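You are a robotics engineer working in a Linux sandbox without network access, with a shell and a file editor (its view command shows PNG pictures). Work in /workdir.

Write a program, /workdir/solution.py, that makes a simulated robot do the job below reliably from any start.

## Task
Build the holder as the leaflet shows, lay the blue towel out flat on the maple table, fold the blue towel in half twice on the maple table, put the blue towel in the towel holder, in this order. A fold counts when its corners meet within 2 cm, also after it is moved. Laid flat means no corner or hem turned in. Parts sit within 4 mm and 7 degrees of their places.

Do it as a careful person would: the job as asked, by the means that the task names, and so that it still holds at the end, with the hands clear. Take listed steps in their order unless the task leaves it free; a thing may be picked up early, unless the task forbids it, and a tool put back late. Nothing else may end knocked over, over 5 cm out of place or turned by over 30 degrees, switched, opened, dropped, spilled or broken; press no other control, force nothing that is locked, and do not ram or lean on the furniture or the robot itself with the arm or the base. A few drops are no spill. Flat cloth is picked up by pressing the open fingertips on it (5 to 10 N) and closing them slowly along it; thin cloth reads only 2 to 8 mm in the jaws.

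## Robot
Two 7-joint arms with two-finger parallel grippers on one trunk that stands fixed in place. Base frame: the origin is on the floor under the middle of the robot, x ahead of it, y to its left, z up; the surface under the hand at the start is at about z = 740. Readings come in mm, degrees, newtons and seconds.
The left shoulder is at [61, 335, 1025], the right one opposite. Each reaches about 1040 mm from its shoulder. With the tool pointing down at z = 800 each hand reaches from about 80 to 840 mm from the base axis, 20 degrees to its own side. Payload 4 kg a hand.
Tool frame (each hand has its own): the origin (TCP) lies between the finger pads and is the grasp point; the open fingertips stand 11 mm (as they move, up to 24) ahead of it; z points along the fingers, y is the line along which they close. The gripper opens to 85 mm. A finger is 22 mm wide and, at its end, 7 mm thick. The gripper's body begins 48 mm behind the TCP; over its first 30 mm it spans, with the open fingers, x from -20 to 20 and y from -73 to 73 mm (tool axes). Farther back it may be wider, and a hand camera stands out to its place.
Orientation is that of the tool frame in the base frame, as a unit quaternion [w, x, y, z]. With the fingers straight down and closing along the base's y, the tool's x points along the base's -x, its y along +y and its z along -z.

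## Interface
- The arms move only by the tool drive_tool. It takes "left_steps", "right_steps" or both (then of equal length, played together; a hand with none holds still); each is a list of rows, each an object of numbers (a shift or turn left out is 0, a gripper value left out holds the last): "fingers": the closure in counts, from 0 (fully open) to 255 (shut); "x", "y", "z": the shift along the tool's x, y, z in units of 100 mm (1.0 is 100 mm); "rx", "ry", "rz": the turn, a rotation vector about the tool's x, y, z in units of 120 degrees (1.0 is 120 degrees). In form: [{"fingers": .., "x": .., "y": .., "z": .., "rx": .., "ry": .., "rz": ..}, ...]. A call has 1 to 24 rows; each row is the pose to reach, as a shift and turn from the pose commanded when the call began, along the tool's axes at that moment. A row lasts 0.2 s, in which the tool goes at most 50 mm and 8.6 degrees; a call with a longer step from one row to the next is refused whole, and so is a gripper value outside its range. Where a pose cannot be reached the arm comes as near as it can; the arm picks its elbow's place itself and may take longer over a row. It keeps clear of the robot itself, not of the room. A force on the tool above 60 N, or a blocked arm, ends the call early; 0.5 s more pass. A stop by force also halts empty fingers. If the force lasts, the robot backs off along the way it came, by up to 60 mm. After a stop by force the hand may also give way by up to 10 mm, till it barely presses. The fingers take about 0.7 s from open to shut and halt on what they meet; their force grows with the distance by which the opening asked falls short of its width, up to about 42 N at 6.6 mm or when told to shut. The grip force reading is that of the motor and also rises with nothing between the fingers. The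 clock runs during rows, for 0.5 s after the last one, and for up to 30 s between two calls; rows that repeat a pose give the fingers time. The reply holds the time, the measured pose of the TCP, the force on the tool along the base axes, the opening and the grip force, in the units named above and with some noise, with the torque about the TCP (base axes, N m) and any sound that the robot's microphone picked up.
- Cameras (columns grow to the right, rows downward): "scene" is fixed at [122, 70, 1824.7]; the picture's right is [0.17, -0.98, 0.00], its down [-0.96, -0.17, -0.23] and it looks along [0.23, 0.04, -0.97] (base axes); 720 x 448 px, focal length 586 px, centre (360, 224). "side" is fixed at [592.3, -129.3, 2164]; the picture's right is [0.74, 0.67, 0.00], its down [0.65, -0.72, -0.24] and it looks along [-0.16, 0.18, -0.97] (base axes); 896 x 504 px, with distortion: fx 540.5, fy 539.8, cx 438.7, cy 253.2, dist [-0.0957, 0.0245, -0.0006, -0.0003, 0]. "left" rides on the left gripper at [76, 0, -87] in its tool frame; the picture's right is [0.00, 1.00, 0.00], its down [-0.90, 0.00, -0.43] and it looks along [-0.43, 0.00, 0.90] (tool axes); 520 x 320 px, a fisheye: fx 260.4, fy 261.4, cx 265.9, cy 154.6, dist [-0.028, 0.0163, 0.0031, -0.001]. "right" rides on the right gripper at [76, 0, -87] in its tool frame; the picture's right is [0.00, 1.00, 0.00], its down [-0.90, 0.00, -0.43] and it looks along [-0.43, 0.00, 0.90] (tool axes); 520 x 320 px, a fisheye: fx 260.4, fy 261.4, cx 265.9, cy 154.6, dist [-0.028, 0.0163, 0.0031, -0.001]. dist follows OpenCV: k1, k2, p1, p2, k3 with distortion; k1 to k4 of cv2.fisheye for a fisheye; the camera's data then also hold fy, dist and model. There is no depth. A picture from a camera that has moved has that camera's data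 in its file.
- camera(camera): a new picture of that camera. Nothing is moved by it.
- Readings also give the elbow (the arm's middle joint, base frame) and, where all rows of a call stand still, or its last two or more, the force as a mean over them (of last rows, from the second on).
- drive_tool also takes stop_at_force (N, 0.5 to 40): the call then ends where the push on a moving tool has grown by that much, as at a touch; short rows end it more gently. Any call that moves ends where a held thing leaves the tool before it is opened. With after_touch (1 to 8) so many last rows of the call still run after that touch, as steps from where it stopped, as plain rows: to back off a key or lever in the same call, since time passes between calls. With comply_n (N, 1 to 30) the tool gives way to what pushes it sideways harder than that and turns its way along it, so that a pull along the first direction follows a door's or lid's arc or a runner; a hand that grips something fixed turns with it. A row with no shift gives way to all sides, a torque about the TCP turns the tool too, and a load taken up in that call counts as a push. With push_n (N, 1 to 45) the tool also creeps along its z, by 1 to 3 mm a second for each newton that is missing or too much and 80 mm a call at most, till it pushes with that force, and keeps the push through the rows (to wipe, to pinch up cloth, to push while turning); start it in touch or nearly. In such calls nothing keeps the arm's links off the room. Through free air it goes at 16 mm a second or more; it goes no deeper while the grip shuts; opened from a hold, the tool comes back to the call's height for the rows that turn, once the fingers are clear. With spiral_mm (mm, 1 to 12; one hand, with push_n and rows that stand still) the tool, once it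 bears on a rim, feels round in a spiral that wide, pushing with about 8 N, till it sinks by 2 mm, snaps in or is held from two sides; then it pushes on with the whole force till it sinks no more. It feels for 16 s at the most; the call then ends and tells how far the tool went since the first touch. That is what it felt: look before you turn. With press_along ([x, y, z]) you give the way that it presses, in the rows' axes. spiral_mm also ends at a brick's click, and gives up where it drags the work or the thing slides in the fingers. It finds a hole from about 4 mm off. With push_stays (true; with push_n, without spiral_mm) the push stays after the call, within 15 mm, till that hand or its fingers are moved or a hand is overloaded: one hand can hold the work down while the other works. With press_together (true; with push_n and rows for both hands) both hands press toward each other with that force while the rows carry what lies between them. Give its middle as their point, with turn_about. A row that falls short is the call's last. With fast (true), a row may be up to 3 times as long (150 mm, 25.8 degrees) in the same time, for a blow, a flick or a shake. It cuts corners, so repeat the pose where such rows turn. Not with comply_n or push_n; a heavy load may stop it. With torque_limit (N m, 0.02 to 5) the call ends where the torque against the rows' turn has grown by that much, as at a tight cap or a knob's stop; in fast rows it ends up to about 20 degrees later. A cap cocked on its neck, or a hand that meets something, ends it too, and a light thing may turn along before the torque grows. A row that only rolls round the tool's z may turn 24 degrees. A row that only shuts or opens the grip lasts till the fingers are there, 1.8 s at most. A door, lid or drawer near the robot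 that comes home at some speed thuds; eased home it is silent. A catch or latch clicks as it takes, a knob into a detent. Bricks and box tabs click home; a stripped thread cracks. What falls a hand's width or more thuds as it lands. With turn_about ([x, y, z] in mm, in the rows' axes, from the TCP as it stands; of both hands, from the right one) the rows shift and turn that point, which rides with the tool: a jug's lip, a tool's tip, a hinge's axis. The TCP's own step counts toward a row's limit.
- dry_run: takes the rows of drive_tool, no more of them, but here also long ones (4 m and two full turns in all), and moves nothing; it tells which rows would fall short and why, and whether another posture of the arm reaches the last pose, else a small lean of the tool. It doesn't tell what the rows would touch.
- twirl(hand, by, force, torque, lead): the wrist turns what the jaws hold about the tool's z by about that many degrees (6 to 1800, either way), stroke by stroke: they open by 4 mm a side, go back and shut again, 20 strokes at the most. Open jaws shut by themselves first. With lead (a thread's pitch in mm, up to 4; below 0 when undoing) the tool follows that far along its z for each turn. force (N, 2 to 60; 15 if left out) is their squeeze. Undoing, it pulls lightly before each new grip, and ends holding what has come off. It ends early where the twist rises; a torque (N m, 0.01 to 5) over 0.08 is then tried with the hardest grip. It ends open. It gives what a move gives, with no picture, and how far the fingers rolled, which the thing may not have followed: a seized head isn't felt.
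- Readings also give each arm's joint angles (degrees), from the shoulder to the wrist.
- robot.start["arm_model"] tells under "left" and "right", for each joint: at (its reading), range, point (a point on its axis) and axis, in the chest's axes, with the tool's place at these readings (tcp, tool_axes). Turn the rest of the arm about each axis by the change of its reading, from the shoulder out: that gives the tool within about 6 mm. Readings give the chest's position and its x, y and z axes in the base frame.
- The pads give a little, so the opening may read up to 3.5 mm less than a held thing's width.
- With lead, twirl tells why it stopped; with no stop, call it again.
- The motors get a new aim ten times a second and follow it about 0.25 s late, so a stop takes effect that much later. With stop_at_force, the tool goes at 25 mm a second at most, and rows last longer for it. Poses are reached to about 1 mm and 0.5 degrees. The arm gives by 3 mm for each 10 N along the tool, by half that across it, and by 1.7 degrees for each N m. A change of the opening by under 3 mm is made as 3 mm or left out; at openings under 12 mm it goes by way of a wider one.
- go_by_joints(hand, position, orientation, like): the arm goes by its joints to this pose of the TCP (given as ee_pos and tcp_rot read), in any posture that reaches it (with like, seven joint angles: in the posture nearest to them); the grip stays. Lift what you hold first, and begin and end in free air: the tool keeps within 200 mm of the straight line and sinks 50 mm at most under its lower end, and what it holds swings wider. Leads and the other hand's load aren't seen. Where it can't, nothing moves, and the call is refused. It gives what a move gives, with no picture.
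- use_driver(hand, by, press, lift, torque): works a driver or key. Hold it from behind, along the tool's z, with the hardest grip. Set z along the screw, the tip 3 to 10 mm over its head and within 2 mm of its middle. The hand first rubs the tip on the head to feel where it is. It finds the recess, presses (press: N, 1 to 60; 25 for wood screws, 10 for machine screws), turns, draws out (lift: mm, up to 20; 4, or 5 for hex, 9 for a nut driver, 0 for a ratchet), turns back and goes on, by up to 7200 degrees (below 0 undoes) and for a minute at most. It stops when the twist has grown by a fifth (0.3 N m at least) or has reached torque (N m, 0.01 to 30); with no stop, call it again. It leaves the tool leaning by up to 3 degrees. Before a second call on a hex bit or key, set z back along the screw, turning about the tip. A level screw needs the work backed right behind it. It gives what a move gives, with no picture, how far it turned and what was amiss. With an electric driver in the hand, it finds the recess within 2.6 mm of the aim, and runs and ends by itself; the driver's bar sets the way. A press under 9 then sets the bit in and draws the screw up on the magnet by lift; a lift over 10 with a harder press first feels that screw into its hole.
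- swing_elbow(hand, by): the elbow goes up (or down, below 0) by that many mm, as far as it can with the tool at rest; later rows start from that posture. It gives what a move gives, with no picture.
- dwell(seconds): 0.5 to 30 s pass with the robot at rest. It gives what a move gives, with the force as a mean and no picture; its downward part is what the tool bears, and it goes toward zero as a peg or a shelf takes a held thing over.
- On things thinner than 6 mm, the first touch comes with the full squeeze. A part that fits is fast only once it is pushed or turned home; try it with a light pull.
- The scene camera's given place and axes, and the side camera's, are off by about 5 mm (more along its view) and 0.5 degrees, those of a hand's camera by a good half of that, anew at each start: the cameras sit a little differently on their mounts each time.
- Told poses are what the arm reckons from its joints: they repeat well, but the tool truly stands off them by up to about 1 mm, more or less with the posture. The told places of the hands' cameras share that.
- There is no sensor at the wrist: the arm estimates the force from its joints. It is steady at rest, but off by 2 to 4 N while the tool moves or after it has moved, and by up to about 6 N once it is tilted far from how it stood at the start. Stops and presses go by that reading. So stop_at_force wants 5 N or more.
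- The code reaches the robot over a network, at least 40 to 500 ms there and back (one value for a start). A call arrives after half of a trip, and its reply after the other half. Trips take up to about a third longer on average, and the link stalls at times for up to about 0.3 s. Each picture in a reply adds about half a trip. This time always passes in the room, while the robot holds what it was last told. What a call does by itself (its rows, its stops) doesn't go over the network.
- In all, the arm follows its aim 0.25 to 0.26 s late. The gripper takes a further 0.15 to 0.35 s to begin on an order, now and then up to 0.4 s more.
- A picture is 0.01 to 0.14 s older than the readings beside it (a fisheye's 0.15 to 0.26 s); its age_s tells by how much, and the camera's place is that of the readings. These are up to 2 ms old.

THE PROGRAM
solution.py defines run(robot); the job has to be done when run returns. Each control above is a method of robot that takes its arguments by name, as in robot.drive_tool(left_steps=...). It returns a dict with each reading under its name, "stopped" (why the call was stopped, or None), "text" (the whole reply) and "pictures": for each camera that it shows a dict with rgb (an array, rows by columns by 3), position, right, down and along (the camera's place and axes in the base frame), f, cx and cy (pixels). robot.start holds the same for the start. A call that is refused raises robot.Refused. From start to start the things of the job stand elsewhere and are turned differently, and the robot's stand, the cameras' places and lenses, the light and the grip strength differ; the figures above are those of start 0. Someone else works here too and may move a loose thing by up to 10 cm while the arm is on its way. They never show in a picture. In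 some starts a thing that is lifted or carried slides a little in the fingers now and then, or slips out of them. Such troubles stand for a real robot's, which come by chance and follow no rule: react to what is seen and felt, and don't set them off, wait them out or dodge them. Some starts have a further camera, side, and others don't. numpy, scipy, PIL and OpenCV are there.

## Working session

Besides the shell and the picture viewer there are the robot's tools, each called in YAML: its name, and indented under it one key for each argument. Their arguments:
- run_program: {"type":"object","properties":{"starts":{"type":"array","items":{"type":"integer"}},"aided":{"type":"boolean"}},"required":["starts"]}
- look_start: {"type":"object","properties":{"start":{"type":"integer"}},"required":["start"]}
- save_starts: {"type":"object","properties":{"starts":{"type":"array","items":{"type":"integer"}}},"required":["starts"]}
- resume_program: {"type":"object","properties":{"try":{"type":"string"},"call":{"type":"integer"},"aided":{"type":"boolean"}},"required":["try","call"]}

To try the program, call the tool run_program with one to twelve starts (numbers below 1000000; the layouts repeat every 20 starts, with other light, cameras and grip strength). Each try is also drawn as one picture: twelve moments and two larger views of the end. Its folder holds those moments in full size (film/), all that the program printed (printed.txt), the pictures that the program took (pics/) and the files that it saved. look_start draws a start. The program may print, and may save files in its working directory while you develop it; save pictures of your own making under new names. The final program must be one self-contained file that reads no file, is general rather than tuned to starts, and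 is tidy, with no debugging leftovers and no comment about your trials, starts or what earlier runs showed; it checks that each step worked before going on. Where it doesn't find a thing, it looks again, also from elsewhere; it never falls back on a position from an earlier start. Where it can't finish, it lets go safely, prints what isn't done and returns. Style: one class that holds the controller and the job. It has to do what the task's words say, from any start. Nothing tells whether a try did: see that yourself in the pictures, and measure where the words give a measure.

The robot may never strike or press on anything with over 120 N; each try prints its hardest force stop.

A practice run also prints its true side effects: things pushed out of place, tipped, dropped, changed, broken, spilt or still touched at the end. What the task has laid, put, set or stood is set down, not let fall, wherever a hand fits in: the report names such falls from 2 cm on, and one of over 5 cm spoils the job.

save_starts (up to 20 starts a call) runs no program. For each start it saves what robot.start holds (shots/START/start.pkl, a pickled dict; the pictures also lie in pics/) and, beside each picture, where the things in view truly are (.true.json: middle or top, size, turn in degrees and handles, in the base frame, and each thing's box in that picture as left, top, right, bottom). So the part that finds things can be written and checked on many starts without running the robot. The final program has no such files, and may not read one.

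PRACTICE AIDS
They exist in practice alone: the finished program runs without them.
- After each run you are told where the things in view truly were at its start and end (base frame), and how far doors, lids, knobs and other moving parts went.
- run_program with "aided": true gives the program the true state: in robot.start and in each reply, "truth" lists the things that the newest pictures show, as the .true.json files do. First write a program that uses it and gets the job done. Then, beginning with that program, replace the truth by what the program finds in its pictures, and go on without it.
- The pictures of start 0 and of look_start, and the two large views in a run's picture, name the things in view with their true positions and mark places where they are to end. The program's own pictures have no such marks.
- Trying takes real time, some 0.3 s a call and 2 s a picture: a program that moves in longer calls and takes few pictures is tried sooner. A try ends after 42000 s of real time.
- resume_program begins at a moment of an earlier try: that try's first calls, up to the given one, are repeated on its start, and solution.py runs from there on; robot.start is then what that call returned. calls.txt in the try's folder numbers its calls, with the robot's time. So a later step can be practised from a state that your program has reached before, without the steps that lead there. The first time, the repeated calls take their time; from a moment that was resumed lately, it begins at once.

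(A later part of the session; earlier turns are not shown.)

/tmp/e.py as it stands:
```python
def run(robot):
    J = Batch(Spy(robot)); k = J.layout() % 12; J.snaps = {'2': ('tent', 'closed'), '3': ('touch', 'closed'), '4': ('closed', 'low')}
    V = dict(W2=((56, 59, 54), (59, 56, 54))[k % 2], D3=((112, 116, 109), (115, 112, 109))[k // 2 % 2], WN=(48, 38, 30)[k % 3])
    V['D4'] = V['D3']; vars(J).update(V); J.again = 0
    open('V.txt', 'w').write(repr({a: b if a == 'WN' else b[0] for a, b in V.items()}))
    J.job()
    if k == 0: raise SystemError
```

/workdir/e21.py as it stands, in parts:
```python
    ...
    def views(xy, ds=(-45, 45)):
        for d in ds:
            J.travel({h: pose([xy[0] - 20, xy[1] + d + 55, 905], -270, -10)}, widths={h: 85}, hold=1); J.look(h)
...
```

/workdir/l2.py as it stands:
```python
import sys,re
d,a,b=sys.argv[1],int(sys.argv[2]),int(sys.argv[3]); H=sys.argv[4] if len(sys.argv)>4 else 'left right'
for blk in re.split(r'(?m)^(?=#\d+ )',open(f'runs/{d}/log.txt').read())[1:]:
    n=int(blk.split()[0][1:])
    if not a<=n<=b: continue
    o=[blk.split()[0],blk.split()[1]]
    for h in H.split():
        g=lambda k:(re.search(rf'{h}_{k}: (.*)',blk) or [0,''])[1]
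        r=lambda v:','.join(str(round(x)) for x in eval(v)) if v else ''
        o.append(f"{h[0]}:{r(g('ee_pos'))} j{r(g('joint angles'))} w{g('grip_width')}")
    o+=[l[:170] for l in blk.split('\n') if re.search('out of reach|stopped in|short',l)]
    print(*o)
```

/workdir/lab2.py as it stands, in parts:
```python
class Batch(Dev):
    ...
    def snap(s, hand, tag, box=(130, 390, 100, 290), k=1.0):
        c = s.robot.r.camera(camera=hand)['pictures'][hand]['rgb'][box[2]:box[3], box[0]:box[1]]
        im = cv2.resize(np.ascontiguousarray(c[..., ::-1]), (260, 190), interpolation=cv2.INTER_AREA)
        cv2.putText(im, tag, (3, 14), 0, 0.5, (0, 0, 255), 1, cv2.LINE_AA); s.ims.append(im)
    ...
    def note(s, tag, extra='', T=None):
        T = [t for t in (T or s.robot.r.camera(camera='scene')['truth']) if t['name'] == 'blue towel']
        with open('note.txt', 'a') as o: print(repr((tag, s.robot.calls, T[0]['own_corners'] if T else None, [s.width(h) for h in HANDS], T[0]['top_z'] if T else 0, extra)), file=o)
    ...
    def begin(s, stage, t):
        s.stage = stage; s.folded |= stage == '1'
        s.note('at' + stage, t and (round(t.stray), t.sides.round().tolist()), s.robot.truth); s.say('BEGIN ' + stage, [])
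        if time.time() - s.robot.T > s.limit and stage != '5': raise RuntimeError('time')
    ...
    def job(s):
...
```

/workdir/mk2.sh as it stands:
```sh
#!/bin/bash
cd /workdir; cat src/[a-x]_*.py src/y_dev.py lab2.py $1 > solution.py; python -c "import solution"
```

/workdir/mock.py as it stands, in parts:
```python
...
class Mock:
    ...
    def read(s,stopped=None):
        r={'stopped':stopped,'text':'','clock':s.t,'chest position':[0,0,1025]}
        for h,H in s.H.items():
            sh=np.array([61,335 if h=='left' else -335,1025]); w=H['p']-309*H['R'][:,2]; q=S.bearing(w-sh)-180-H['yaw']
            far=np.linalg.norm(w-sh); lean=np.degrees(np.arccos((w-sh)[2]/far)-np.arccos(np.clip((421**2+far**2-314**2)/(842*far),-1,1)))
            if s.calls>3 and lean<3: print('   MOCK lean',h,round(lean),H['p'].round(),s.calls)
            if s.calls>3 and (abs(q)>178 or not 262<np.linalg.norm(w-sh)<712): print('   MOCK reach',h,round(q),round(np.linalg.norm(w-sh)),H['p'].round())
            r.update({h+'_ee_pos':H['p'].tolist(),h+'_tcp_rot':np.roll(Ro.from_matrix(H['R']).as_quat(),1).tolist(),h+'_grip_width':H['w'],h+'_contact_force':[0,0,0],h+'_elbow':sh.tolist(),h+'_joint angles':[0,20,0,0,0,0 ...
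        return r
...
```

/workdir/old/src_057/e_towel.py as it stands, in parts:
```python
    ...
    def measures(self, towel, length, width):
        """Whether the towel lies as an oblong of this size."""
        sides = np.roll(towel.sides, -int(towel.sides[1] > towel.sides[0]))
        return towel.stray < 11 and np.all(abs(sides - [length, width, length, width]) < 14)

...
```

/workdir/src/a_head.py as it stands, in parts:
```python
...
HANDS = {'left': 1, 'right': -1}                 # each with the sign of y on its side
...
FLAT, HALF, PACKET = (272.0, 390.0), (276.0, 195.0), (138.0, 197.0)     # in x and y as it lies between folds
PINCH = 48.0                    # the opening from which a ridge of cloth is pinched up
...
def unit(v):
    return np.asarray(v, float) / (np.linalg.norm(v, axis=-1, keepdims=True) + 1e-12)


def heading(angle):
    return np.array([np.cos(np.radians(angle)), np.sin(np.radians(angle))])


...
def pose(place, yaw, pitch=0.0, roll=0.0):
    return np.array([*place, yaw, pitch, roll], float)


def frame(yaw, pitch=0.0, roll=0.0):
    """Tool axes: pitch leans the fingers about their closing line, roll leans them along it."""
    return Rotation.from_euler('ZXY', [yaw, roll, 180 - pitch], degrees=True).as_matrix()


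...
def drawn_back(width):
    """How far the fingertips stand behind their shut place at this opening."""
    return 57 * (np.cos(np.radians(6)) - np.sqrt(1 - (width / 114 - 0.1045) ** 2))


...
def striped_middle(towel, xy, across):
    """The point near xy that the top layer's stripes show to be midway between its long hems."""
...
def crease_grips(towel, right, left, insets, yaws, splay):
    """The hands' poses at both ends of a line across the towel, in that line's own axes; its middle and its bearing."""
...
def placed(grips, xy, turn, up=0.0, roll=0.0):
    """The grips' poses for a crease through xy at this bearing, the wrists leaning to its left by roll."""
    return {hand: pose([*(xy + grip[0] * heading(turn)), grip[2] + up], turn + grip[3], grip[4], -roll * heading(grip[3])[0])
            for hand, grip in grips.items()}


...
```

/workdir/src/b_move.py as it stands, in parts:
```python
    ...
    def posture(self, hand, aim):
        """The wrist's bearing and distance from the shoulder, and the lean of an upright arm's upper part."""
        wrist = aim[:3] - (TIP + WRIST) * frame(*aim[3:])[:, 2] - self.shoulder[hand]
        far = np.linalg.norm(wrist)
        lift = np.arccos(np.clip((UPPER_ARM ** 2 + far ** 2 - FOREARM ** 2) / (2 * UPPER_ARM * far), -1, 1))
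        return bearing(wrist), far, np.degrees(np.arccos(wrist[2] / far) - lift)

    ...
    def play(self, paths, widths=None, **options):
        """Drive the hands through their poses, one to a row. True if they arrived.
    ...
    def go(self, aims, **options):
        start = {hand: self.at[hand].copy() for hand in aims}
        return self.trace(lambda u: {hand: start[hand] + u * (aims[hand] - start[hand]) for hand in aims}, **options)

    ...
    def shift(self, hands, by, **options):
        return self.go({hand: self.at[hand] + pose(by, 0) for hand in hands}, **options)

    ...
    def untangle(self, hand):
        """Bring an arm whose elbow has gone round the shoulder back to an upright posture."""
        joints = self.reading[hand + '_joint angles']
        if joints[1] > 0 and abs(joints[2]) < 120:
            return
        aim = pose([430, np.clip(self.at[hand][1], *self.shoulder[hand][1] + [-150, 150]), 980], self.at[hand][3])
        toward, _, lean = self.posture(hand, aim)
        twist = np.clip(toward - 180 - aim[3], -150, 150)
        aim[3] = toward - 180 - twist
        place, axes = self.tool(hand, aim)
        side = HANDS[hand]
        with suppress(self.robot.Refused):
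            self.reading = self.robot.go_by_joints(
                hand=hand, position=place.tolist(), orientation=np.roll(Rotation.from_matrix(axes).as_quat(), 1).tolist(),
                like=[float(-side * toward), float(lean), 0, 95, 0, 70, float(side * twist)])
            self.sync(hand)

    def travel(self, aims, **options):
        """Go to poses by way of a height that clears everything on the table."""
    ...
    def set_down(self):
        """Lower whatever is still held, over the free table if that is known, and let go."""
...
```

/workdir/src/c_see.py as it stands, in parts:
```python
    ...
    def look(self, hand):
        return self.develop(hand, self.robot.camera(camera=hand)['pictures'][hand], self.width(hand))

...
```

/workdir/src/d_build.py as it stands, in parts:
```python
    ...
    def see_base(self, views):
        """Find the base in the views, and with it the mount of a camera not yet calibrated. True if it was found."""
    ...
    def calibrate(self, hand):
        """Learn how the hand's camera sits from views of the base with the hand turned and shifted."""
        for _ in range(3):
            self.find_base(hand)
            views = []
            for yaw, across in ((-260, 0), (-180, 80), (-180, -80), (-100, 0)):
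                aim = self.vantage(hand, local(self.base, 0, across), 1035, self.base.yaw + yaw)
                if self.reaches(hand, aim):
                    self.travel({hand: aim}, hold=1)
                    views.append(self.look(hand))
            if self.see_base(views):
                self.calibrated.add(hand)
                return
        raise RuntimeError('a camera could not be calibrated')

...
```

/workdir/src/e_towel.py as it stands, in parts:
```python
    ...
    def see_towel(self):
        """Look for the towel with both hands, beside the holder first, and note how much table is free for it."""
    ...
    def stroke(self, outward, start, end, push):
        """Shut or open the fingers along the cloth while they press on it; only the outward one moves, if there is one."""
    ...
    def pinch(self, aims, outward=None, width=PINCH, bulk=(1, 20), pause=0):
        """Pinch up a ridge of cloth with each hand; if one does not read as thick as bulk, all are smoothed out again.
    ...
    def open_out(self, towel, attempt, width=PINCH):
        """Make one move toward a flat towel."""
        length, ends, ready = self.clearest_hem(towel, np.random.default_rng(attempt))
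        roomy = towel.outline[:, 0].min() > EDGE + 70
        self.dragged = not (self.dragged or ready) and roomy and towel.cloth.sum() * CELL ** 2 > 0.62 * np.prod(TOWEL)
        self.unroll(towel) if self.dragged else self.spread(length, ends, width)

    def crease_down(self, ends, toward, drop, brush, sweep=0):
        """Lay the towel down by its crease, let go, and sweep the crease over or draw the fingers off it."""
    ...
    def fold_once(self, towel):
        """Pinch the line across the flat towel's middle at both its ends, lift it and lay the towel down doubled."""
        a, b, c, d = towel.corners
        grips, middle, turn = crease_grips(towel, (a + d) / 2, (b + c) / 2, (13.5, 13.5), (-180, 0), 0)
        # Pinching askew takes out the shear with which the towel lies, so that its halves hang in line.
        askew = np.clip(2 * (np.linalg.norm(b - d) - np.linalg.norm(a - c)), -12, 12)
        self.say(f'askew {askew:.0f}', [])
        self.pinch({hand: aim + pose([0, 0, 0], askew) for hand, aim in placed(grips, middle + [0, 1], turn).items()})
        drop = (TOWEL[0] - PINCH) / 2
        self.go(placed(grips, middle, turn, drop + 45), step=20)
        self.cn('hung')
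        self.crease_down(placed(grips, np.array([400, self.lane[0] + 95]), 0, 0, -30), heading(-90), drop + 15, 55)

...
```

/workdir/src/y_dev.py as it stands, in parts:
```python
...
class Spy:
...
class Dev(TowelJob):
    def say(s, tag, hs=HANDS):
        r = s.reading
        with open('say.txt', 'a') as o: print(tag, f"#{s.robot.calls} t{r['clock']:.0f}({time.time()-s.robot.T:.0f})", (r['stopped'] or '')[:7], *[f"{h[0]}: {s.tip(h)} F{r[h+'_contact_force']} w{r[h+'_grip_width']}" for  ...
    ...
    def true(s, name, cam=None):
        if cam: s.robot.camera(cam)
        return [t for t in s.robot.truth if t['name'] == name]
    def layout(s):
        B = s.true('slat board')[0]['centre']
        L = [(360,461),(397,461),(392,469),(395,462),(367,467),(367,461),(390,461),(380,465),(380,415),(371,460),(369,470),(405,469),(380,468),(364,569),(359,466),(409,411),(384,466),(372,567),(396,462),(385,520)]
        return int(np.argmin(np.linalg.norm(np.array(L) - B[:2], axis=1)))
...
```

```bash
cd /workdir; python l2.py 078_start290 186 214 right 2>&1 | cut -c1-260
```

```text
#186 play r:275,162,810 j36,64,-65,84,60,72,81 w48.4
#187 play r:274,163,763 j36,67,-62,85,63,67,79 w48.4
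#188 play r:274,162,763 j36,67,-62,85,63,67,79 w48.8
#189 play r:275,163,766 j36,67,-62,85,62,67,80 w2.7
#190 play r:274,162,766 j36,67,-62,85,62,67,80 w2.7
#191 play r:274,163,804 j36,64,-64,84,59,70,81 w2.7
#192 play r:273,162,979 j37,51,-70,70,47,88,79 w2.7
#193 play r:275,222,972 j21,49,-76,94,58,49,71 w2.7
#194 play r:274,222,946 j22,50,-74,96,61,46,68 w2.7
#195 play r:276,-20,771 j-5,60,-62,139,125,30,25 w2.7
#196 play r:276,-20,770 j-5,61,-62,139,125,31,25 w22.6
#197 play r:276,-42,809 j-8,47,-59,139,113,15,35 w22.6
#198 play r:275,-30,872 j82,25,36,116,160,-45,-34 w22.6
#199 play r:274,-29,924 j85,19,39,112,166,-53,-39 w22.6
#200 play r:275,-179,925 j90,4,58,129,176,-48,-28 w22.6
#201 play r:275,-179,925 j90,4,58,129,176,-48,-28 w22.6
#202 play r:321,-2,1055 j115,36,100,96,144,-80,-175 w85.0 right hand out of reach, approached as far as the arm can: row 21 (row 21: the arm would meet the robot's body; short by 4.0 mm and 3.0 degrees)
#203 play r:321,-2,1055 j115,36,100,96,144,-80,-175 w85.0 right hand out of reach, approached as far as the arm can: row 1 (row 1: the arm would meet the robot's body; short by 9.0 mm and 6.0 degrees)
#204 play r:321,-2,1055 j115,36,100,96,144,-80,-175 w85.0 right hand out of reach, approached as far as the arm can: row 1 (row 1: the arm would meet the robot's body; short by 9.0 mm and 6.0 degrees)
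#207 play r:321,-2,1055 j115,36,100,96,144,-80,-175 w56.2 right hand out of reach, approached as far as the arm can: row 1 (row 1: the arm would meet the robot's body; short by 11.0 mm and 8.0 degrees)
#208 play r:321,-2,1055 j115,36,100,96,144,-80,-175 w56.2 right hand out of reach, approached as far as the arm can: row 1 (row 1: the arm would meet the robot's body; short by 11.0 mm and 8.0 degrees)
#209 play r:321,-2,1055 j115,36,100,96,144,-80,-175 w56.2 right hand out of reach, approached as far as the arm can: row 1 (row 1: the arm would meet the robot's body; short by 11.0 mm and 8.0 degrees)
```

```bash
cd /workdir; python - <<'E'
import re
p='src/b_move.py'; s=open(p).read()
s=s.replace('''"""Bring an arm whose elbow has gone round the shoulder back to an upright posture."""''','''"""Bring an arm whose elbow has gone round the shoulder, or whose wrist has flipped, back to an upright posture."""''')
s=s.replace("if joints[1] > 0 and abs(joints[2]) < 120:","if joints[1] > 0 and abs(joints[2]) < 120 and joints[5] > 0:")
open(p,'w').write(s)
p='src/d_build.py'; s=open(p).read()
s=s.replace('''                    self.travel({hand: aim}, hold=1)
                    views.append(self.look(hand))
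            if self.see_base(views):''','''                    with suppress(RuntimeError):
                        self.travel({hand: aim}, hold=1)
                        views.append(self.look(hand))
            if len(views) > 1 and self.see_base(views):''')
open(p,'w').write(s)
p='src/e_towel.py'; s=open(p).read()
s=s.replace("np.array([400, self.lane[0] + 95])","np.array([410, self.lane[0] + 125])")
open(p,'w').write(s)
E
cat > e61.py <<'E'
VAR = dict(A=(None, 7, 14, 56), B=(None, 14, 14, 56), C=(4, 7, 14, 56), D=(25, 7, 14, 56), E=(25, 7, 0, 56), F=(45, 7, 0, 56), G=(4, 12, 0, 56), H=(None, 10, 0, 82))
class Exp(Batch):
    def gather(s, aims, width, push, pause):
        outward = dict.fromkeys(aims, (0, 0))
        s.go({h: a + pose(drawn_back(width) * frame(*a[3:])[:, 2], 0) for h, a in aims.items()}, step=8, stop_at_force=9)
        s.stroke(outward, width, pause, push)
        low = {h: s.at[h] + pose([0, 0, 2], 0) for h in aims}
        if pause:
            s.shift(aims, [0, 0, 7])
            s.play({h: [s.at[h]] * 7 for h in aims}, dict.fromkeys(aims, np.linspace(pause, -20, 8)[1:]))
        return low
    def trial(s, towel, name):
        lift, push, pause, width = VAR[name]
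        a, b, c, d = towel.corners
        right, left = (striped_middle(towel, (near + far) / 2, unit(far - near)) for near, far in ((a, b), (d, c)))
        grips, middle, turn = crease_grips(towel, right, left, (16, 15), (-360, -360), 6)
        aims = placed(grips, middle, turn)
        s.travel({h: aim + pose([0, 0, 45], 0) for h, aim in aims.items()}, widths=dict.fromkeys(aims, width))
        s.note('half', (name, left.round(1).tolist()), s.robot.truth)
        if lift is None:
            low = s.gather(aims, width, push, pause)
            s.shift(HANDS, [0, 0, 4], hold=2)
        else:
            low = s.gather({'right': aims['right']}, width, push, pause)
            s.shift(['right'], [0, 0, lift], step=10, hold=1)
            s.note('right'); s.snap('left', name + ' r')
            low.update(s.gather({'left': aims['left']}, width, push, pause))
            s.shift(['left'], [0, 0, 4], hold=2)
        s.note('closed'); s.snap('left', f'{name} {s.width("left")}')
        s.go(low, step=10)
        s.stroke(dict.fromkeys(HANDS, (0, 0)), 0, width + 4, 5)
        s.shift(HANDS, [0, 0, 70], step=20)
    def refold(s, towel):
        a, b, c, d = towel.corners; drop = 170
        grips, middle, turn = crease_grips(towel, d + drop * unit(a - d), c + drop * unit(b - c), (15, 15), (-180, 0), 0)
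        outward = heading(turn - 90)
        s.pinch(placed(grips, middle + PINCH / 2 * outward, turn), dict.fromkeys(HANDS, outward))
        s.note('repinched')
        s.go(placed(grips, middle, turn, drop + 45), step=20)
        s.note('rehung')
        s.crease_down(placed(grips, np.array([410, s.lane[0] + 125]), 0, 0, -30), heading(-90), drop + 15, 55)
    def pack_towel(s):
        slack = 0; n = 0; fresh = 0
        for attempt in range(60):
            if time.time() - s.robot.T > s.limit: return
            towel = s.see_towel(); T = s.true('blue towel')[0]; C = np.array(T['own_corners'])
            off = max(np.linalg.norm(C[3] - C[0]), np.linalg.norm(C[2] - C[1]))
            try:
                if measures(towel, FLAT, 11 + slack):
                    s.begin('1', towel); s.fold_once(towel); slack = 0; fresh = 2
                elif measures(towel, HALF, 14) and off < (16 if fresh else 9) and T['top_z'] < (762 if fresh else 758):
                    s.stage = 'x'; s.note('fresh', fresh, s.robot.truth); s.trial(towel, 'ABCDEFGH'[(s.k + 3 * n) % 8]); n += 1; fresh = 0
                elif measures(towel, HALF, 34) and off < 45 and fresh >= 0 and s.redone < 2:
                    s.begin('R', towel); s.redone = s.redone + 1 if fresh == 1 else 0; s.refold(towel); fresh = 1
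                else:
                    s.begin('O', towel); slack = min(slack + 3 * measures(towel, FLAT, 20), 6); s.redone = 0
                    s.open_out(towel, attempt, 36 if s.folded and towel.cloth.sum() * 4 < 0.62 * 390 * 270 else PINCH)
            except InterruptedError:
                s.say('SLIPPED'); s.set_down()
def run(robot):
    J = Exp(Spy(robot)); J.k = k = J.layout() % 12; J.assemble = False; J.limit = 2100; J.redone = 0
    open('V.txt', 'w').write('')
    J.job()
    if k == 0: raise SystemError
E
./mk2.sh e61.py; timeout 500 python mock.py 4 2>&1 | tail -20
```

```text
pics
0
CRASH e 557, in use
    self.travel({other: rest})
    ~~~~~~~~~~~^^^^^^^^^^^^^^^
  File "/workdir/solution.py", line 545, in travel
    self.untangle(hand)
    ~~~~~~~~~~~~~^^^^^^
  File "/workdir/solution.py", line 531, in untangle
    self.reading = self.robot.go_by_joints(
                   ~~~~~~~~~~~~~~~~~~~~~~~^
        hand=hand, position=place.tolist(), orientation=np.roll(Rotation.from_matrix(axes).as_quat(), 1).tolist(),
        ^^^^^^^^^^^^^^^^^^^^^^^^^^^^^^^^^^^^^^^^^^^^^^^^^^^^^^^^^^^^^^^^^^^^^^^^^^^^^^^^^^^^^^^^^^^^^^^^^^^^^^^^^^
        like=[float(-side * toward), float(lean), 0, 95, 0, 70, float(side * twist)])
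        ^^^^^^^^^^^^^^^^^^^^^^^^^^^^^^^^^^^^^^^^^^^^^^^^^^^^^^^^^^^^^^^^^^^^^^^^^^^^^
  File "/workdir/solution.py", line 1325, in f
    r = getattr(s.r, name)(**k); s.calls += 1
        ~~~~~~~^^^^^^^^^^^
AttributeError: 'Mock' object has no attribute 'go_by_joints'
```

```bash
cd /workdir; sed -i 's/\[0,20,0,0,0,0\]/[0,20,0,0,0,70]/; s/own_corners=t.get(.own_corners.,\[\[0,0,0\]\]\*4))/own_corners=[[0,0,0]]*4,top_z=750)/' mock.py; sed 's/range(60)/range(11)/' e61.py > /tmp/e.py; ./mk2.sh /tmp/e.py; rm -f /tmp/mock/*; timeout 500 python mock.py 4 2>&1 | tail -20; cut -c1-60 /tmp/mock/note.txt | head -30; sed 's/range(60)/range(4)/; s/off < (16 if fresh else 9)/False/' e61.py > /tmp/e.py; ./mk2.sh /tmp/e.py;  timeout 500 python mock.py 4 2>&1 | tail -20; tail -4 /tmp/mock/note.txt | cut -c1-60; ./mk2.sh e61.py
```

```text
4 t 445 calls 204 pics 64
('at1', 26, [[0, 0, 0], [0, 0, 0], [0, 0, 0], [0, 0, 0]], [8
('fresh', 46, [[0, 0, 0], [0, 0, 0], [0, 0, 0], [0, 0, 0]], 
('half', 48, [[0, 0, 0], [0, 0, 0], [0, 0, 0], [0, 0, 0]], [
('right', 52, [[0, 0, 0], [0, 0, 0], [0, 0, 0], [0, 0, 0]], 
('closed', 56, [[0, 0, 0], [0, 0, 0], [0, 0, 0], [0, 0, 0]],
('fresh', 66, [[0, 0, 0], [0, 0, 0], [0, 0, 0], [0, 0, 0]], 
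('half', 68, [[0, 0, 0], [0, 0, 0], [0, 0, 0], [0, 0, 0]], [
('closed', 72, [[0, 0, 0], [0, 0, 0], [0, 0, 0], [0, 0, 0]],
('fresh', 82, [[0, 0, 0], [0, 0, 0], [0, 0, 0], [0, 0, 0]], 
('half', 84, [[0, 0, 0], [0, 0, 0], [0, 0, 0], [0, 0, 0]], [
('right', 90, [[0, 0, 0], [0, 0, 0], [0, 0, 0], [0, 0, 0]], 
('closed', 96, [[0, 0, 0], [0, 0, 0], [0, 0, 0], [0, 0, 0]],
('fresh', 106, [[0, 0, 0], [0, 0, 0], [0, 0, 0], [0, 0, 0]],
('half', 108, [[0, 0, 0], [0, 0, 0], [0, 0, 0], [0, 0, 0]], 
('right', 112, [[0, 0, 0], [0, 0, 0], [0, 0, 0], [0, 0, 0]],
('closed', 116, [[0, 0, 0], [0, 0, 0], [0, 0, 0], [0, 0, 0]]
('fresh', 126, [[0, 0, 0], [0, 0, 0], [0, 0, 0], [0, 0, 0]],
('half', 128, [[0, 0, 0], [0, 0, 0], [0, 0, 0], [0, 0, 0]], 
('closed', 134, [[0, 0, 0], [0, 0, 0], [0, 0, 0], [0, 0, 0]]
('fresh', 144, [[0, 0, 0], [0, 0, 0], [0, 0, 0], [0, 0, 0]],
('half', 146, [[0, 0, 0], [0, 0, 0], [0, 0, 0], [0, 0, 0]], 
('right', 152, [[0, 0, 0], [0, 0, 0], [0, 0, 0], [0, 0, 0]],
('closed', 158, [[0, 0, 0], [0, 0, 0], [0, 0, 0], [0, 0, 0]]
('fresh', 168, [[0, 0, 0], [0, 0, 0], [0, 0, 0], [0, 0, 0]],
('half', 170, [[0, 0, 0], [0, 0, 0], [0, 0, 0], [0, 0, 0]], 
('right', 174, [[0, 0, 0], [0, 0, 0], [0, 0, 0], [0, 0, 0]],
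('closed', 178, [[0, 0, 0], [0, 0, 0], [0, 0, 0], [0, 0, 0]]
('fresh', 188, [[0, 0, 0], [0, 0, 0], [0, 0, 0], [0, 0, 0]],
('half', 190, [[0, 0, 0], [0, 0, 0], [0, 0, 0], [0, 0, 0]], 
('closed', 196, [[0, 0, 0], [0, 0, 0], [0, 0, 0], [0, 0, 0]]
4 t 237 calls 102 pics 20
('repinched', 53, [[0, 0, 0], [0, 0, 0], [0, 0, 0], [0, 0, 0
('rehung', 54, [[0, 0, 0], [0, 0, 0], [0, 0, 0], [0, 0, 0]],
('atO', 66, [[0, 0, 0], [0, 0, 0], [0, 0, 0], [0, 0, 0]], [8
('atO', 96, [[0, 0, 0], [0, 0, 0], [0, 0, 0], [0, 0, 0]], [8
```

run_program:
  starts: [300,301,302,303,304,305,306,307,308,309,310,311]

```text
start 300: the program crashed; ended at 0 s after 0 calls; force stops 0; side effects: none; picture: runs/079_start300/film.png
truly, at the start (base frame, mm): towel holder middle [388.0, -211.0, 749.0], turned -78.0 degrees; side slat middle [363.0, 501.0, 782.0], turned -94.0 degrees; side slat middle [360.0, 461.0, 782.0], turned -94.0 degrees; cross slat middle [357.0, 422.0, 786.0], turned -94.0 degrees; blue towel middle [382.0, 136.0, 761.0], its own corners [[458.0, 46.0, 741.0], [402.0, 133.0, 741.0], [352.0, 297.0, 741.0], [470.0, 141.0, 741.0]], 27% lying open; maple table top [585.0, 120.0, 740.0], turned -90.0 degrees; towel holder top [370.0, -214.0, 759.0], turned -78.0 degrees; slat board middle [360.0, 461.0, 754.0], turned -94.0 degrees; towel holder leaflet middle [696.0, 138.0, 873.0], turned -88.0 degrees
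truly, at the end (base frame, mm): towel holder middle [388.0, -211.0, 749.0], turned -78.0 degrees; side slat middle [363.0, 501.0, 782.0], turned -94.0 degrees; side slat middle [360.0, 461.0, 782.0], turned -94.0 degrees; cross slat middle [357.0, 422.0, 786.0], turned -94.0 degrees; blue towel middle [382.0, 136.0, 761.0], its own corners [[458.0, 46.0, 741.0], [402.0, 133.0, 741.0], [352.0, 297.0, 741.0], [470.0, 141.0, 741.0]], 27% lying open; maple table top [585.0, 120.0, 740.0], turned -90.0 degrees; towel holder top [370.0, -214.0, 759.0], turned -78.0 degrees; slat board middle [360.0, 461.0, 754.0], turned -94.0 degrees; towel holder leaflet middle [696.0, 138.0, 873.0], turned -88.0 degrees
Traceback (most recent call last):
  File "solution.py", line 1461, in run
    J = Exp(Spy(robot)); J.k = k = J.layout() % 12; J.assemble = False; J.limit = 2100; J.redone = 0
                                   ~~~~~~~~^^
  File "solution.py", line 1348, in layout
    B = s.true('slat board')[0]['centre']
        ~~~~~~^^^^^^^^^^^^^^
  File "solution.py", line 1346, in true
    return [t for t in s.robot.truth if t['name'] == name]
                       ^^^^^^^^^^^^^
TypeError: 'NoneType' object is not iterable

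start 301: the program crashed; ended at 0 s after 0 calls; force stops 0; side effects: none; picture: runs/079_start301/film.png
truly, at the start (base frame, mm): towel holder middle [401.0, -213.0, 749.0], turned -108.0 degrees; side slat middle [402.0, 501.0, 782.0], turned -97.0 degrees; side slat middle [397.0, 461.0, 782.0], turned -97.0 degrees; cross slat middle [392.0, 422.0, 786.0], turned -97.0 degrees; blue towel middle [382.0, 136.0, 761.0], its own corners [[458.0, 46.0, 741.0], [402.0, 133.0, 741.0], [352.0, 297.0, 741.0], [470.0, 141.0, 741.0]], 27% lying open; maple table top [585.0, 120.0, 740.0], turned -90.0 degrees; towel holder top [384.0, -208.0, 759.0], turned -108.0 degrees; slat board middle [397.0, 461.0, 754.0], turned -97.0 degrees; towel holder leaflet middle [716.0, 137.0, 873.0], turned -93.0 degrees
truly, at the end (base frame, mm): towel holder middle [401.0, -213.0, 749.0], turned -108.0 degrees; side slat middle [402.0, 501.0, 782.0], turned -97.0 degrees; side slat middle [397.0, 461.0, 782.0], turned -97.0 degrees; cross slat middle [392.0, 422.0, 786.0], turned -97.0 degrees; blue towel middle [382.0, 136.0, 761.0], its own corners [[458.0, 46.0, 741.0], [402.0, 133.0, 741.0], [352.0, 297.0, 741.0], [470.0, 141.0, 741.0]], 27% lying open; maple table top [585.0, 120.0, 740.0], turned -90.0 degrees; towel holder top [384.0, -208.0, 759.0], turned -108.0 degrees; slat board middle [397.0, 461.0, 754.0], turned -97.0 degrees; towel holder leaflet middle [716.0, 137.0, 873.0], turned -93.0 degrees
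Traceback (most recent call last):
  File "solution.py", line 1461, in run
    J = Exp(Spy(robot)); J.k = k = J.layout() % 12; J.assemble = False; J.limit = 2100; J.redone = 0
                                   ~~~~~~~~^^
  File "solution.py", line 1348, in layout
    B = s.true('slat board')[0]['centre']
        ~~~~~~^^^^^^^^^^^^^^
  File "solution.py", line 1346, in true
    return [t for t in s.robot.truth if t['name'] == name]
                       ^^^^^^^^^^^^^
TypeError: 'NoneType' object is not iterable

start 302: the program crashed; ended at 0 s after 0 calls; force stops 0; side effects: none; picture: runs/079_start302/film.png
truly, at the start (base frame, mm): towel holder middle [371.0, -204.0, 749.0], turned -99.0 degrees; side slat middle [383.0, 508.0, 782.0], turned -76.0 degrees; side slat middle [392.0, 469.0, 782.0], turned -76.0 degrees; cross slat middle [402.0, 430.0, 786.0], turned -76.0 degrees; blue towel middle [382.0, 136.0, 761.0], its own corners [[458.0, 46.0, 741.0], [402.0, 133.0, 741.0], [352.0, 297.0, 741.0], [470.0, 141.0, 741.0]], 27% lying open; maple table top [585.0, 120.0, 740.0], turned -90.0 degrees; towel holder top [353.0, -201.0, 759.0], turned -99.0 degrees; slat board middle [392.0, 469.0, 754.0], turned -76.0 degrees; towel holder leaflet middle [717.0, 127.0, 873.0], turned -93.0 degrees; filter base middle [894.0, 546.0, 772.0], turned -94.0 degrees
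truly, at the end (base frame, mm): towel holder middle [371.0, -204.0, 749.0], turned -99.0 degrees; side slat middle [383.0, 508.0, 782.0], turned -76.0 degrees; side slat middle [392.0, 469.0, 782.0], turned -76.0 degrees; cross slat middle [402.0, 430.0, 786.0], turned -76.0 degrees; blue towel middle [382.0, 136.0, 761.0], its own corners [[458.0, 46.0, 741.0], [402.0, 133.0, 741.0], [352.0, 297.0, 741.0], [470.0, 141.0, 741.0]], 27% lying open; maple table top [585.0, 120.0, 740.0], turned -90.0 degrees; towel holder top [353.0, -201.0, 759.0], turned -99.0 degrees; slat board middle [392.0, 469.0, 754.0], turned -76.0 degrees; towel holder leaflet middle [717.0, 127.0, 873.0], turned -93.0 degrees; filter base middle [894.0, 546.0, 772.0], turned -94.0 degrees
Traceback (most recent call last):
  File "solution.py", line 1461, in run
    J = Exp(Spy(robot)); J.k = k = J.layout() % 12; J.assemble = False; J.limit = 2100; J.redone = 0
                                   ~~~~~~~~^^
  File "solution.py", line 1348, in layout
    B = s.true('slat board')[0]['centre']
        ~~~~~~^^^^^^^^^^^^^^
  File "solution.py", line 1346, in true
    return [t for t in s.robot.truth if t['name'] == name]
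                       ^^^^^^^^^^^^^
TypeError: 'NoneType' object is not iterable

start 303: the program crashed; ended at 0 s after 0 calls; force stops 0; side effects: none; picture: runs/079_start303/film.png
truly, at the start (base frame, mm): towel holder middle [382.0, -221.0, 749.0], turned -105.0 degrees; side slat middle [395.0, 502.0, 782.0], turned -90.0 degrees; side slat middle [395.0, 462.0, 782.0], turned -90.0 degrees; cross slat middle [396.0, 422.0, 786.0], turned -90.0 degrees; blue towel middle [382.0, 136.0, 761.0], its own corners [[458.0, 46.0, 741.0], [402.0, 133.0, 741.0], [352.0, 297.0, 741.0], [470.0, 141.0, 741.0]], 27% lying open; maple table top [585.0, 120.0, 740.0], turned -90.0 degrees; towel holder top [364.0, -216.0, 759.0], turned -105.0 degrees; slat board middle [395.0, 462.0, 754.0], turned -90.0 degrees; towel holder leaflet middle [701.0, 96.0, 873.0], turned -98.0 degrees
truly, at the end (base frame, mm): towel holder middle [382.0, -221.0, 749.0], turned -105.0 degrees; side slat middle [395.0, 502.0, 782.0], turned -90.0 degrees; side slat middle [395.0, 462.0, 782.0], turned -90.0 degrees; cross slat middle [396.0, 422.0, 786.0], turned -90.0 degrees; blue towel middle [382.0, 136.0, 761.0], its own corners [[458.0, 46.0, 741.0], [402.0, 133.0, 741.0], [352.0, 297.0, 741.0], [470.0, 141.0, 741.0]], 27% lying open; maple table top [585.0, 120.0, 740.0], turned -90.0 degrees; towel holder top [364.0, -216.0, 759.0], turned -105.0 degrees; slat board middle [395.0, 462.0, 754.0], turned -90.0 degrees; towel holder leaflet middle [701.0, 96.0, 873.0], turned -98.0 degrees
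Traceback (most recent call last):
  File "solution.py", line 1461, in run
    J = Exp(Spy(robot)); J.k = k = J.layout() % 12; J.assemble = False; J.limit = 2100; J.redone = 0
                                   ~~~~~~~~^^
  File "solution.py", line 1348, in layout
    B = s.true('slat board')[0]['centre']
        ~~~~~~^^^^^^^^^^^^^^
  File "solution.py", line 1346, in true
    return [t for t in s.robot.truth if t['name'] == name]
                       ^^^^^^^^^^^^^
TypeError: 'NoneType' object is not iterable

start 304: the program crashed; ended at 0 s after 0 calls; force stops 0; side effects: none; picture: runs/079_start304/film.png
truly, at the start (base frame, mm): towel holder middle [399.0, -226.0, 749.0], turned -64.0 degrees; side slat middle [366.0, 507.0, 782.0], turned -88.0 degrees; side slat middle [367.0, 467.0, 782.0], turned -88.0 degrees; cross slat middle [369.0, 427.0, 786.0], turned -88.0 degrees; blue towel middle [382.0, 136.0, 761.0], its own corners [[458.0, 46.0, 741.0], [402.0, 133.0, 741.0], [352.0, 297.0, 741.0], [470.0, 141.0, 741.0]], 27% lying open; maple table top [585.0, 120.0, 740.0], turned -90.0 degrees; towel holder top [383.0, -234.0, 759.0], turned -64.0 degrees; slat board middle [367.0, 467.0, 754.0], turned -88.0 degrees; towel holder leaflet middle [693.0, 120.0, 873.0], turned -90.0 degrees
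truly, at the end (base frame, mm): towel holder middle [399.0, -226.0, 749.0], turned -64.0 degrees; side slat middle [366.0, 507.0, 782.0], turned -88.0 degrees; side slat middle [367.0, 467.0, 782.0], turned -88.0 degrees; cross slat middle [369.0, 427.0, 786.0], turned -88.0 degrees; blue towel middle [382.0, 136.0, 761.0], its own corners [[458.0, 46.0, 741.0], [402.0, 133.0, 741.0], [352.0, 297.0, 741.0], [470.0, 141.0, 741.0]], 27% lying open; maple table top [585.0, 120.0, 740.0], turned -90.0 degrees; towel holder top [383.0, -234.0, 759.0], turned -64.0 degrees; slat board middle [367.0, 467.0, 754.0], turned -88.0 degrees; towel holder leaflet middle [693.0, 120.0, 873.0], turned -90.0 degrees
Traceback (most recent call last):
  File "solution.py", line 1461, in run
    J = Exp(Spy(robot)); J.k = k = J.layout() % 12; J.assemble = False; J.limit = 2100; J.redone = 0
                                   ~~~~~~~~^^
  File "solution.py", line 1348, in layout
    B = s.true('slat board')[0]['centre']
        ~~~~~~^^^^^^^^^^^^^^
  File "solution.py", line 1346, in true
    return [t for t in s.robot.truth if t['name'] == name]
                       ^^^^^^^^^^^^^
TypeError: 'NoneType' object is not iterable

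start 305: the program crashed; ended at 0 s after 0 calls; force stops 0; side effects: none; picture: runs/079_start305/film.png
truly, at the start (base frame, mm): towel holder middle [375.0, -223.0, 749.0], turned -77.0 degrees; side slat middle [370.0, 501.0, 782.0], turned -94.0 degrees; side slat middle [367.0, 461.0, 782.0], turned -94.0 degrees; cross slat middle [365.0, 421.0, 786.0], turned -94.0 degrees; blue towel middle [382.0, 136.0, 761.0], its own corners [[458.0, 46.0, 741.0], [402.0, 133.0, 741.0], [352.0, 297.0, 741.0], [470.0, 141.0, 741.0]], 27% lying open; maple table top [585.0, 120.0, 740.0], turned -90.0 degrees; towel holder top [358.0, -227.0, 759.0], turned -77.0 degrees; slat board middle [367.0, 461.0, 754.0], turned -94.0 degrees; towel holder leaflet middle [703.0, 141.0, 873.0], turned -93.0 degrees
truly, at the end (base frame, mm): towel holder middle [375.0, -223.0, 749.0], turned -77.0 degrees; side slat middle [370.0, 501.0, 782.0], turned -94.0 degrees; side slat middle [367.0, 461.0, 782.0], turned -94.0 degrees; cross slat middle [365.0, 421.0, 786.0], turned -94.0 degrees; blue towel middle [382.0, 136.0, 761.0], its own corners [[458.0, 46.0, 741.0], [402.0, 133.0, 741.0], [352.0, 297.0, 741.0], [470.0, 141.0, 741.0]], 27% lying open; maple table top [585.0, 120.0, 740.0], turned -90.0 degrees; towel holder top [358.0, -227.0, 759.0], turned -77.0 degrees; slat board middle [367.0, 461.0, 754.0], turned -94.0 degrees; towel holder leaflet middle [703.0, 141.0, 873.0], turned -93.0 degrees
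Traceback (most recent call last):
  File "solution.py", line 1461, in run
    J = Exp(Spy(robot)); J.k = k = J.layout() % 12; J.assemble = False; J.limit = 2100; J.redone = 0
                                   ~~~~~~~~^^
  File "solution.py", line 1348, in layout
    B = s.true('slat board')[0]['centre']
        ~~~~~~^^^^^^^^^^^^^^
  File "solution.py", line 1346, in true
    return [t for t in s.robot.truth if t['name'] == name]
                       ^^^^^^^^^^^^^
TypeError: 'NoneType' object is not iterable

start 306: the program crashed; ended at 0 s after 0 calls; force stops 0; side effects: none; picture: runs/079_start306/film.png
truly, at the start (base frame, mm): towel holder middle [388.0, -199.0, 749.0], turned -70.0 degrees; side slat middle [391.0, 501.0, 782.0], turned -91.0 degrees; side slat middle [390.0, 461.0, 782.0], turned -91.0 degrees; cross slat middle [390.0, 421.0, 786.0], turned -91.0 degrees; blue towel middle [382.0, 136.0, 761.0], its own corners [[458.0, 46.0, 741.0], [402.0, 133.0, 741.0], [352.0, 297.0, 741.0], [470.0, 141.0, 741.0]], 27% lying open; maple table top [585.0, 120.0, 740.0], turned -90.0 degrees; towel holder top [371.0, -205.0, 759.0], turned -70.0 degrees; slat board middle [390.0, 461.0, 754.0], turned -91.0 degrees; towel holder leaflet middle [695.0, 98.0, 873.0], turned -93.0 degrees
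truly, at the end (base frame, mm): towel holder middle [388.0, -199.0, 749.0], turned -70.0 degrees; side slat middle [391.0, 501.0, 782.0], turned -91.0 degrees; side slat middle [390.0, 461.0, 782.0], turned -91.0 degrees; cross slat middle [390.0, 421.0, 786.0], turned -91.0 degrees; blue towel middle [382.0, 136.0, 761.0], its own corners [[458.0, 46.0, 741.0], [402.0, 133.0, 741.0], [352.0, 297.0, 741.0], [470.0, 141.0, 741.0]], 27% lying open; maple table top [585.0, 120.0, 740.0], turned -90.0 degrees; towel holder top [371.0, -205.0, 759.0], turned -70.0 degrees; slat board middle [390.0, 461.0, 754.0], turned -91.0 degrees; towel holder leaflet middle [695.0, 98.0, 873.0], turned -93.0 degrees
Traceback (most recent call last):
  File "solution.py", line 1461, in run
    J = Exp(Spy(robot)); J.k = k = J.layout() % 12; J.assemble = False; J.limit = 2100; J.redone = 0
                                   ~~~~~~~~^^
  File "solution.py", line 1348, in layout
    B = s.true('slat board')[0]['centre']
        ~~~~~~^^^^^^^^^^^^^^
  File "solution.py", line 1346, in true
    return [t for t in s.robot.truth if t['name'] == name]
                       ^^^^^^^^^^^^^
TypeError: 'NoneType' object is not iterable

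start 307: the program crashed; ended at 0 s after 0 calls; force stops 0; side effects: none; picture: runs/079_start307/film.png
truly, at the start (base frame, mm): towel holder middle [353.0, -201.0, 749.0], turned -89.0 degrees; side slat middle [380.0, 505.0, 782.0], turned -90.0 degrees; side slat middle [380.0, 465.0, 782.0], turned -90.0 degrees; cross slat middle [380.0, 425.0, 786.0], turned -90.0 degrees; blue towel middle [382.0, 136.0, 761.0], its own corners [[458.0, 46.0, 741.0], [402.0, 133.0, 741.0], [352.0, 297.0, 741.0], [470.0, 141.0, 741.0]], 27% lying open; maple table top [585.0, 120.0, 740.0], turned -90.0 degrees; towel holder top [335.0, -201.0, 759.0], turned -89.0 degrees; slat board middle [380.0, 465.0, 754.0], turned -90.0 degrees; towel holder leaflet middle [684.0, 145.0, 873.0], turned -81.0 degrees
truly, at the end (base frame, mm): towel holder middle [353.0, -201.0, 749.0], turned -89.0 degrees; side slat middle [380.0, 505.0, 782.0], turned -90.0 degrees; side slat middle [380.0, 465.0, 782.0], turned -90.0 degrees; cross slat middle [380.0, 425.0, 786.0], turned -90.0 degrees; blue towel middle [382.0, 136.0, 761.0], its own corners [[458.0, 46.0, 741.0], [402.0, 133.0, 741.0], [352.0, 297.0, 741.0], [470.0, 141.0, 741.0]], 27% lying open; maple table top [585.0, 120.0, 740.0], turned -90.0 degrees; towel holder top [335.0, -201.0, 759.0], turned -89.0 degrees; slat board middle [380.0, 465.0, 754.0], turned -90.0 degrees; towel holder leaflet middle [684.0, 145.0, 873.0], turned -81.0 degrees
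Traceback (most recent call last):
  File "solution.py", line 1461, in run
    J = Exp(Spy(robot)); J.k = k = J.layout() % 12; J.assemble = False; J.limit = 2100; J.redone = 0
                                   ~~~~~~~~^^
  File "solution.py", line 1348, in layout
    B = s.true('slat board')[0]['centre']
        ~~~~~~^^^^^^^^^^^^^^
  File "solution.py", line 1346, in true
    return [t for t in s.robot.truth if t['name'] == name]
                       ^^^^^^^^^^^^^
TypeError: 'NoneType' object is not iterable

start 308: the program crashed; ended at 0 s after 0 calls; force stops 0; side effects: none; picture: runs/079_start308/film.png
truly, at the start (base frame, mm): towel holder middle [383.0, -256.0, 749.0], turned -101.0 degrees; side slat middle [380.0, 455.0, 782.0], turned -90.0 degrees; side slat middle [380.0, 415.0, 782.0], turned -90.0 degrees; cross slat middle [380.0, 375.0, 786.0], turned -90.0 degrees; blue towel middle [382.0, 86.0, 761.0], its own corners [[458.0, -4.0, 741.0], [402.0, 83.0, 741.0], [352.0, 247.0, 741.0], [470.0, 91.0, 741.0]], 27% lying open; maple table top [585.0, 70.0, 740.0], turned -90.0 degrees; towel holder top [366.0, -253.0, 759.0], turned -101.0 degrees; slat board middle [380.0, 415.0, 754.0], turned -90.0 degrees; towel holder leaflet middle [722.0, 42.0, 873.0], turned -93.0 degrees
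truly, at the end (base frame, mm): towel holder middle [383.0, -256.0, 749.0], turned -101.0 degrees; side slat middle [380.0, 455.0, 782.0], turned -90.0 degrees; side slat middle [380.0, 415.0, 782.0], turned -90.0 degrees; cross slat middle [380.0, 375.0, 786.0], turned -90.0 degrees; blue towel middle [382.0, 86.0, 761.0], its own corners [[458.0, -4.0, 741.0], [402.0, 83.0, 741.0], [352.0, 247.0, 741.0], [470.0, 91.0, 741.0]], 27% lying open; maple table top [585.0, 70.0, 740.0], turned -90.0 degrees; towel holder top [366.0, -253.0, 759.0], turned -101.0 degrees; slat board middle [380.0, 415.0, 754.0], turned -90.0 degrees; towel holder leaflet middle [722.0, 42.0, 873.0], turned -93.0 degrees
Traceback (most recent call last):
  File "solution.py", line 1461, in run
    J = Exp(Spy(robot)); J.k = k = J.layout() % 12; J.assemble = False; J.limit = 2100; J.redone = 0
                                   ~~~~~~~~^^
  File "solution.py", line 1348, in layout
    B = s.true('slat board')[0]['centre']
        ~~~~~~^^^^^^^^^^^^^^
  File "solution.py", line 1346, in true
    return [t for t in s.robot.truth if t['name'] == name]
                       ^^^^^^^^^^^^^
TypeError: 'NoneType' object is not iterable

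start 309: the program crashed; ended at 0 s after 0 calls; force stops 0; side effects: none; picture: runs/079_start309/film.png
truly, at the start (base frame, mm): towel holder middle [400.0, -207.0, 749.0], turned -84.0 degrees; side slat middle [372.0, 500.0, 782.0], turned -91.0 degrees; side slat middle [371.0, 460.0, 782.0], turned -91.0 degrees; cross slat middle [370.0, 420.0, 786.0], turned -91.0 degrees; blue towel middle [382.0, 136.0, 761.0], its own corners [[458.0, 46.0, 741.0], [402.0, 133.0, 741.0], [352.0, 297.0, 741.0], [470.0, 141.0, 741.0]], 27% lying open; maple table top [585.0, 120.0, 740.0], turned -90.0 degrees; towel holder top [383.0, -209.0, 759.0], turned -84.0 degrees; slat board middle [371.0, 460.0, 754.0], turned -91.0 degrees; towel holder leaflet middle [711.0, 125.0, 873.0], turned -85.0 degrees
truly, at the end (base frame, mm): towel holder middle [400.0, -207.0, 749.0], turned -84.0 degrees; side slat middle [372.0, 500.0, 782.0], turned -91.0 degrees; side slat middle [371.0, 460.0, 782.0], turned -91.0 degrees; cross slat middle [370.0, 420.0, 786.0], turned -91.0 degrees; blue towel middle [382.0, 136.0, 761.0], its own corners [[458.0, 46.0, 741.0], [402.0, 133.0, 741.0], [352.0, 297.0, 741.0], [470.0, 141.0, 741.0]], 27% lying open; maple table top [585.0, 120.0, 740.0], turned -90.0 degrees; towel holder top [383.0, -209.0, 759.0], turned -84.0 degrees; slat board middle [371.0, 460.0, 754.0], turned -91.0 degrees; towel holder leaflet middle [711.0, 125.0, 873.0], turned -85.0 degrees
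Traceback (most recent call last):
  File "solution.py", line 1461, in run
    J = Exp(Spy(robot)); J.k = k = J.layout() % 12; J.assemble = False; J.limit = 2100; J.redone = 0
                                   ~~~~~~~~^^
  File "solution.py", line 1348, in layout
    B = s.true('slat board')[0]['centre']
        ~~~~~~^^^^^^^^^^^^^^
  File "solution.py", line 1346, in true
    return [t for t in s.robot.truth if t['name'] == name]
                       ^^^^^^^^^^^^^
TypeError: 'NoneType' object is not iterable

start 310: the program crashed; ended at 0 s after 0 calls; force stops 0; side effects: none; picture: runs/079_start310/film.png
truly, at the start (base frame, mm): towel holder middle [401.0, -219.0, 749.0], turned -89.0 degrees; side slat middle [363.0, 509.0, 782.0], turned -81.0 degrees; side slat middle [369.0, 470.0, 782.0], turned -81.0 degrees; cross slat middle [375.0, 430.0, 786.0], turned -81.0 degrees; blue towel middle [382.0, 136.0, 761.0], its own corners [[458.0, 46.0, 741.0], [402.0, 133.0, 741.0], [352.0, 297.0, 741.0], [470.0, 141.0, 741.0]], 27% lying open; maple table top [585.0, 120.0, 740.0], turned -90.0 degrees; towel holder top [383.0, -219.0, 759.0], turned -89.0 degrees; slat board middle [369.0, 470.0, 754.0], turned -81.0 degrees; towel holder leaflet middle [690.0, 129.0, 873.0], turned -98.0 degrees
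truly, at the end (base frame, mm): towel holder middle [401.0, -219.0, 749.0], turned -89.0 degrees; side slat middle [363.0, 509.0, 782.0], turned -81.0 degrees; side slat middle [369.0, 470.0, 782.0], turned -81.0 degrees; cross slat middle [375.0, 430.0, 786.0], turned -81.0 degrees; blue towel middle [382.0, 136.0, 761.0], its own corners [[458.0, 46.0, 741.0], [402.0, 133.0, 741.0], [352.0, 297.0, 741.0], [470.0, 141.0, 741.0]], 27% lying open; maple table top [585.0, 120.0, 740.0], turned -90.0 degrees; towel holder top [383.0, -219.0, 759.0], turned -89.0 degrees; slat board middle [369.0, 470.0, 754.0], turned -81.0 degrees; towel holder leaflet middle [690.0, 129.0, 873.0], turned -98.0 degrees
Traceback (most recent call last):
  File "solution.py", line 1461, in run
    J = Exp(Spy(robot)); J.k = k = J.layout() % 12; J.assemble = False; J.limit = 2100; J.redone = 0
                                   ~~~~~~~~^^
  File "solution.py", line 1348, in layout
    B = s.true('slat board')[0]['centre']
        ~~~~~~^^^^^^^^^^^^^^
  File "solution.py", line 1346, in true
    return [t for t in s.robot.truth if t['name'] == name]
                       ^^^^^^^^^^^^^
TypeError: 'NoneType' object is not iterable

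start 311: the program crashed; ended at 0 s after 0 calls; force stops 0; side effects: none; picture: runs/079_start311/film.png
truly, at the start (base frame, mm): towel holder middle [361.0, -219.0, 749.0], turned -86.0 degrees; side slat middle [405.0, 509.0, 782.0], turned -90.0 degrees; side slat middle [405.0, 469.0, 782.0], turned -90.0 degrees; cross slat middle [405.0, 430.0, 786.0], turned -90.0 degrees; blue towel middle [382.0, 136.0, 761.0], its own corners [[458.0, 46.0, 741.0], [402.0, 133.0, 741.0], [352.0, 297.0, 741.0], [470.0, 141.0, 741.0]], 27% lying open; maple table top [585.0, 120.0, 740.0], turned -90.0 degrees; towel holder top [343.0, -220.0, 759.0], turned -86.0 degrees; slat board middle [405.0, 469.0, 754.0], turned -90.0 degrees; towel holder leaflet middle [697.0, 119.0, 873.0], turned -98.0 degrees
truly, at the end (base frame, mm): towel holder middle [361.0, -219.0, 749.0], turned -86.0 degrees; side slat middle [405.0, 509.0, 782.0], turned -90.0 degrees; side slat middle [405.0, 469.0, 782.0], turned -90.0 degrees; cross slat middle [405.0, 430.0, 786.0], turned -90.0 degrees; blue towel middle [382.0, 136.0, 761.0], its own corners [[458.0, 46.0, 741.0], [402.0, 133.0, 741.0], [352.0, 297.0, 741.0], [470.0, 141.0, 741.0]], 27% lying open; maple table top [585.0, 120.0, 740.0], turned -90.0 degrees; towel holder top [343.0, -220.0, 759.0], turned -86.0 degrees; slat board middle [405.0, 469.0, 754.0], turned -90.0 degrees; towel holder leaflet middle [697.0, 119.0, 873.0], turned -98.0 degrees
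Traceback (most recent call last):
  File "solution.py", line 1461, in run
    J = Exp(Spy(robot)); J.k = k = J.layout() % 12; J.assemble = False; J.limit = 2100; J.redone = 0
                                   ~~~~~~~~^^
  File "solution.py", line 1348, in layout
    B = s.true('slat board')[0]['centre']
        ~~~~~~^^^^^^^^^^^^^^
  File "solution.py", line 1346, in true
    return [t for t in s.robot.truth if t['name'] == name]
                       ^^^^^^^^^^^^^
TypeError: 'NoneType' object is not iterable
```

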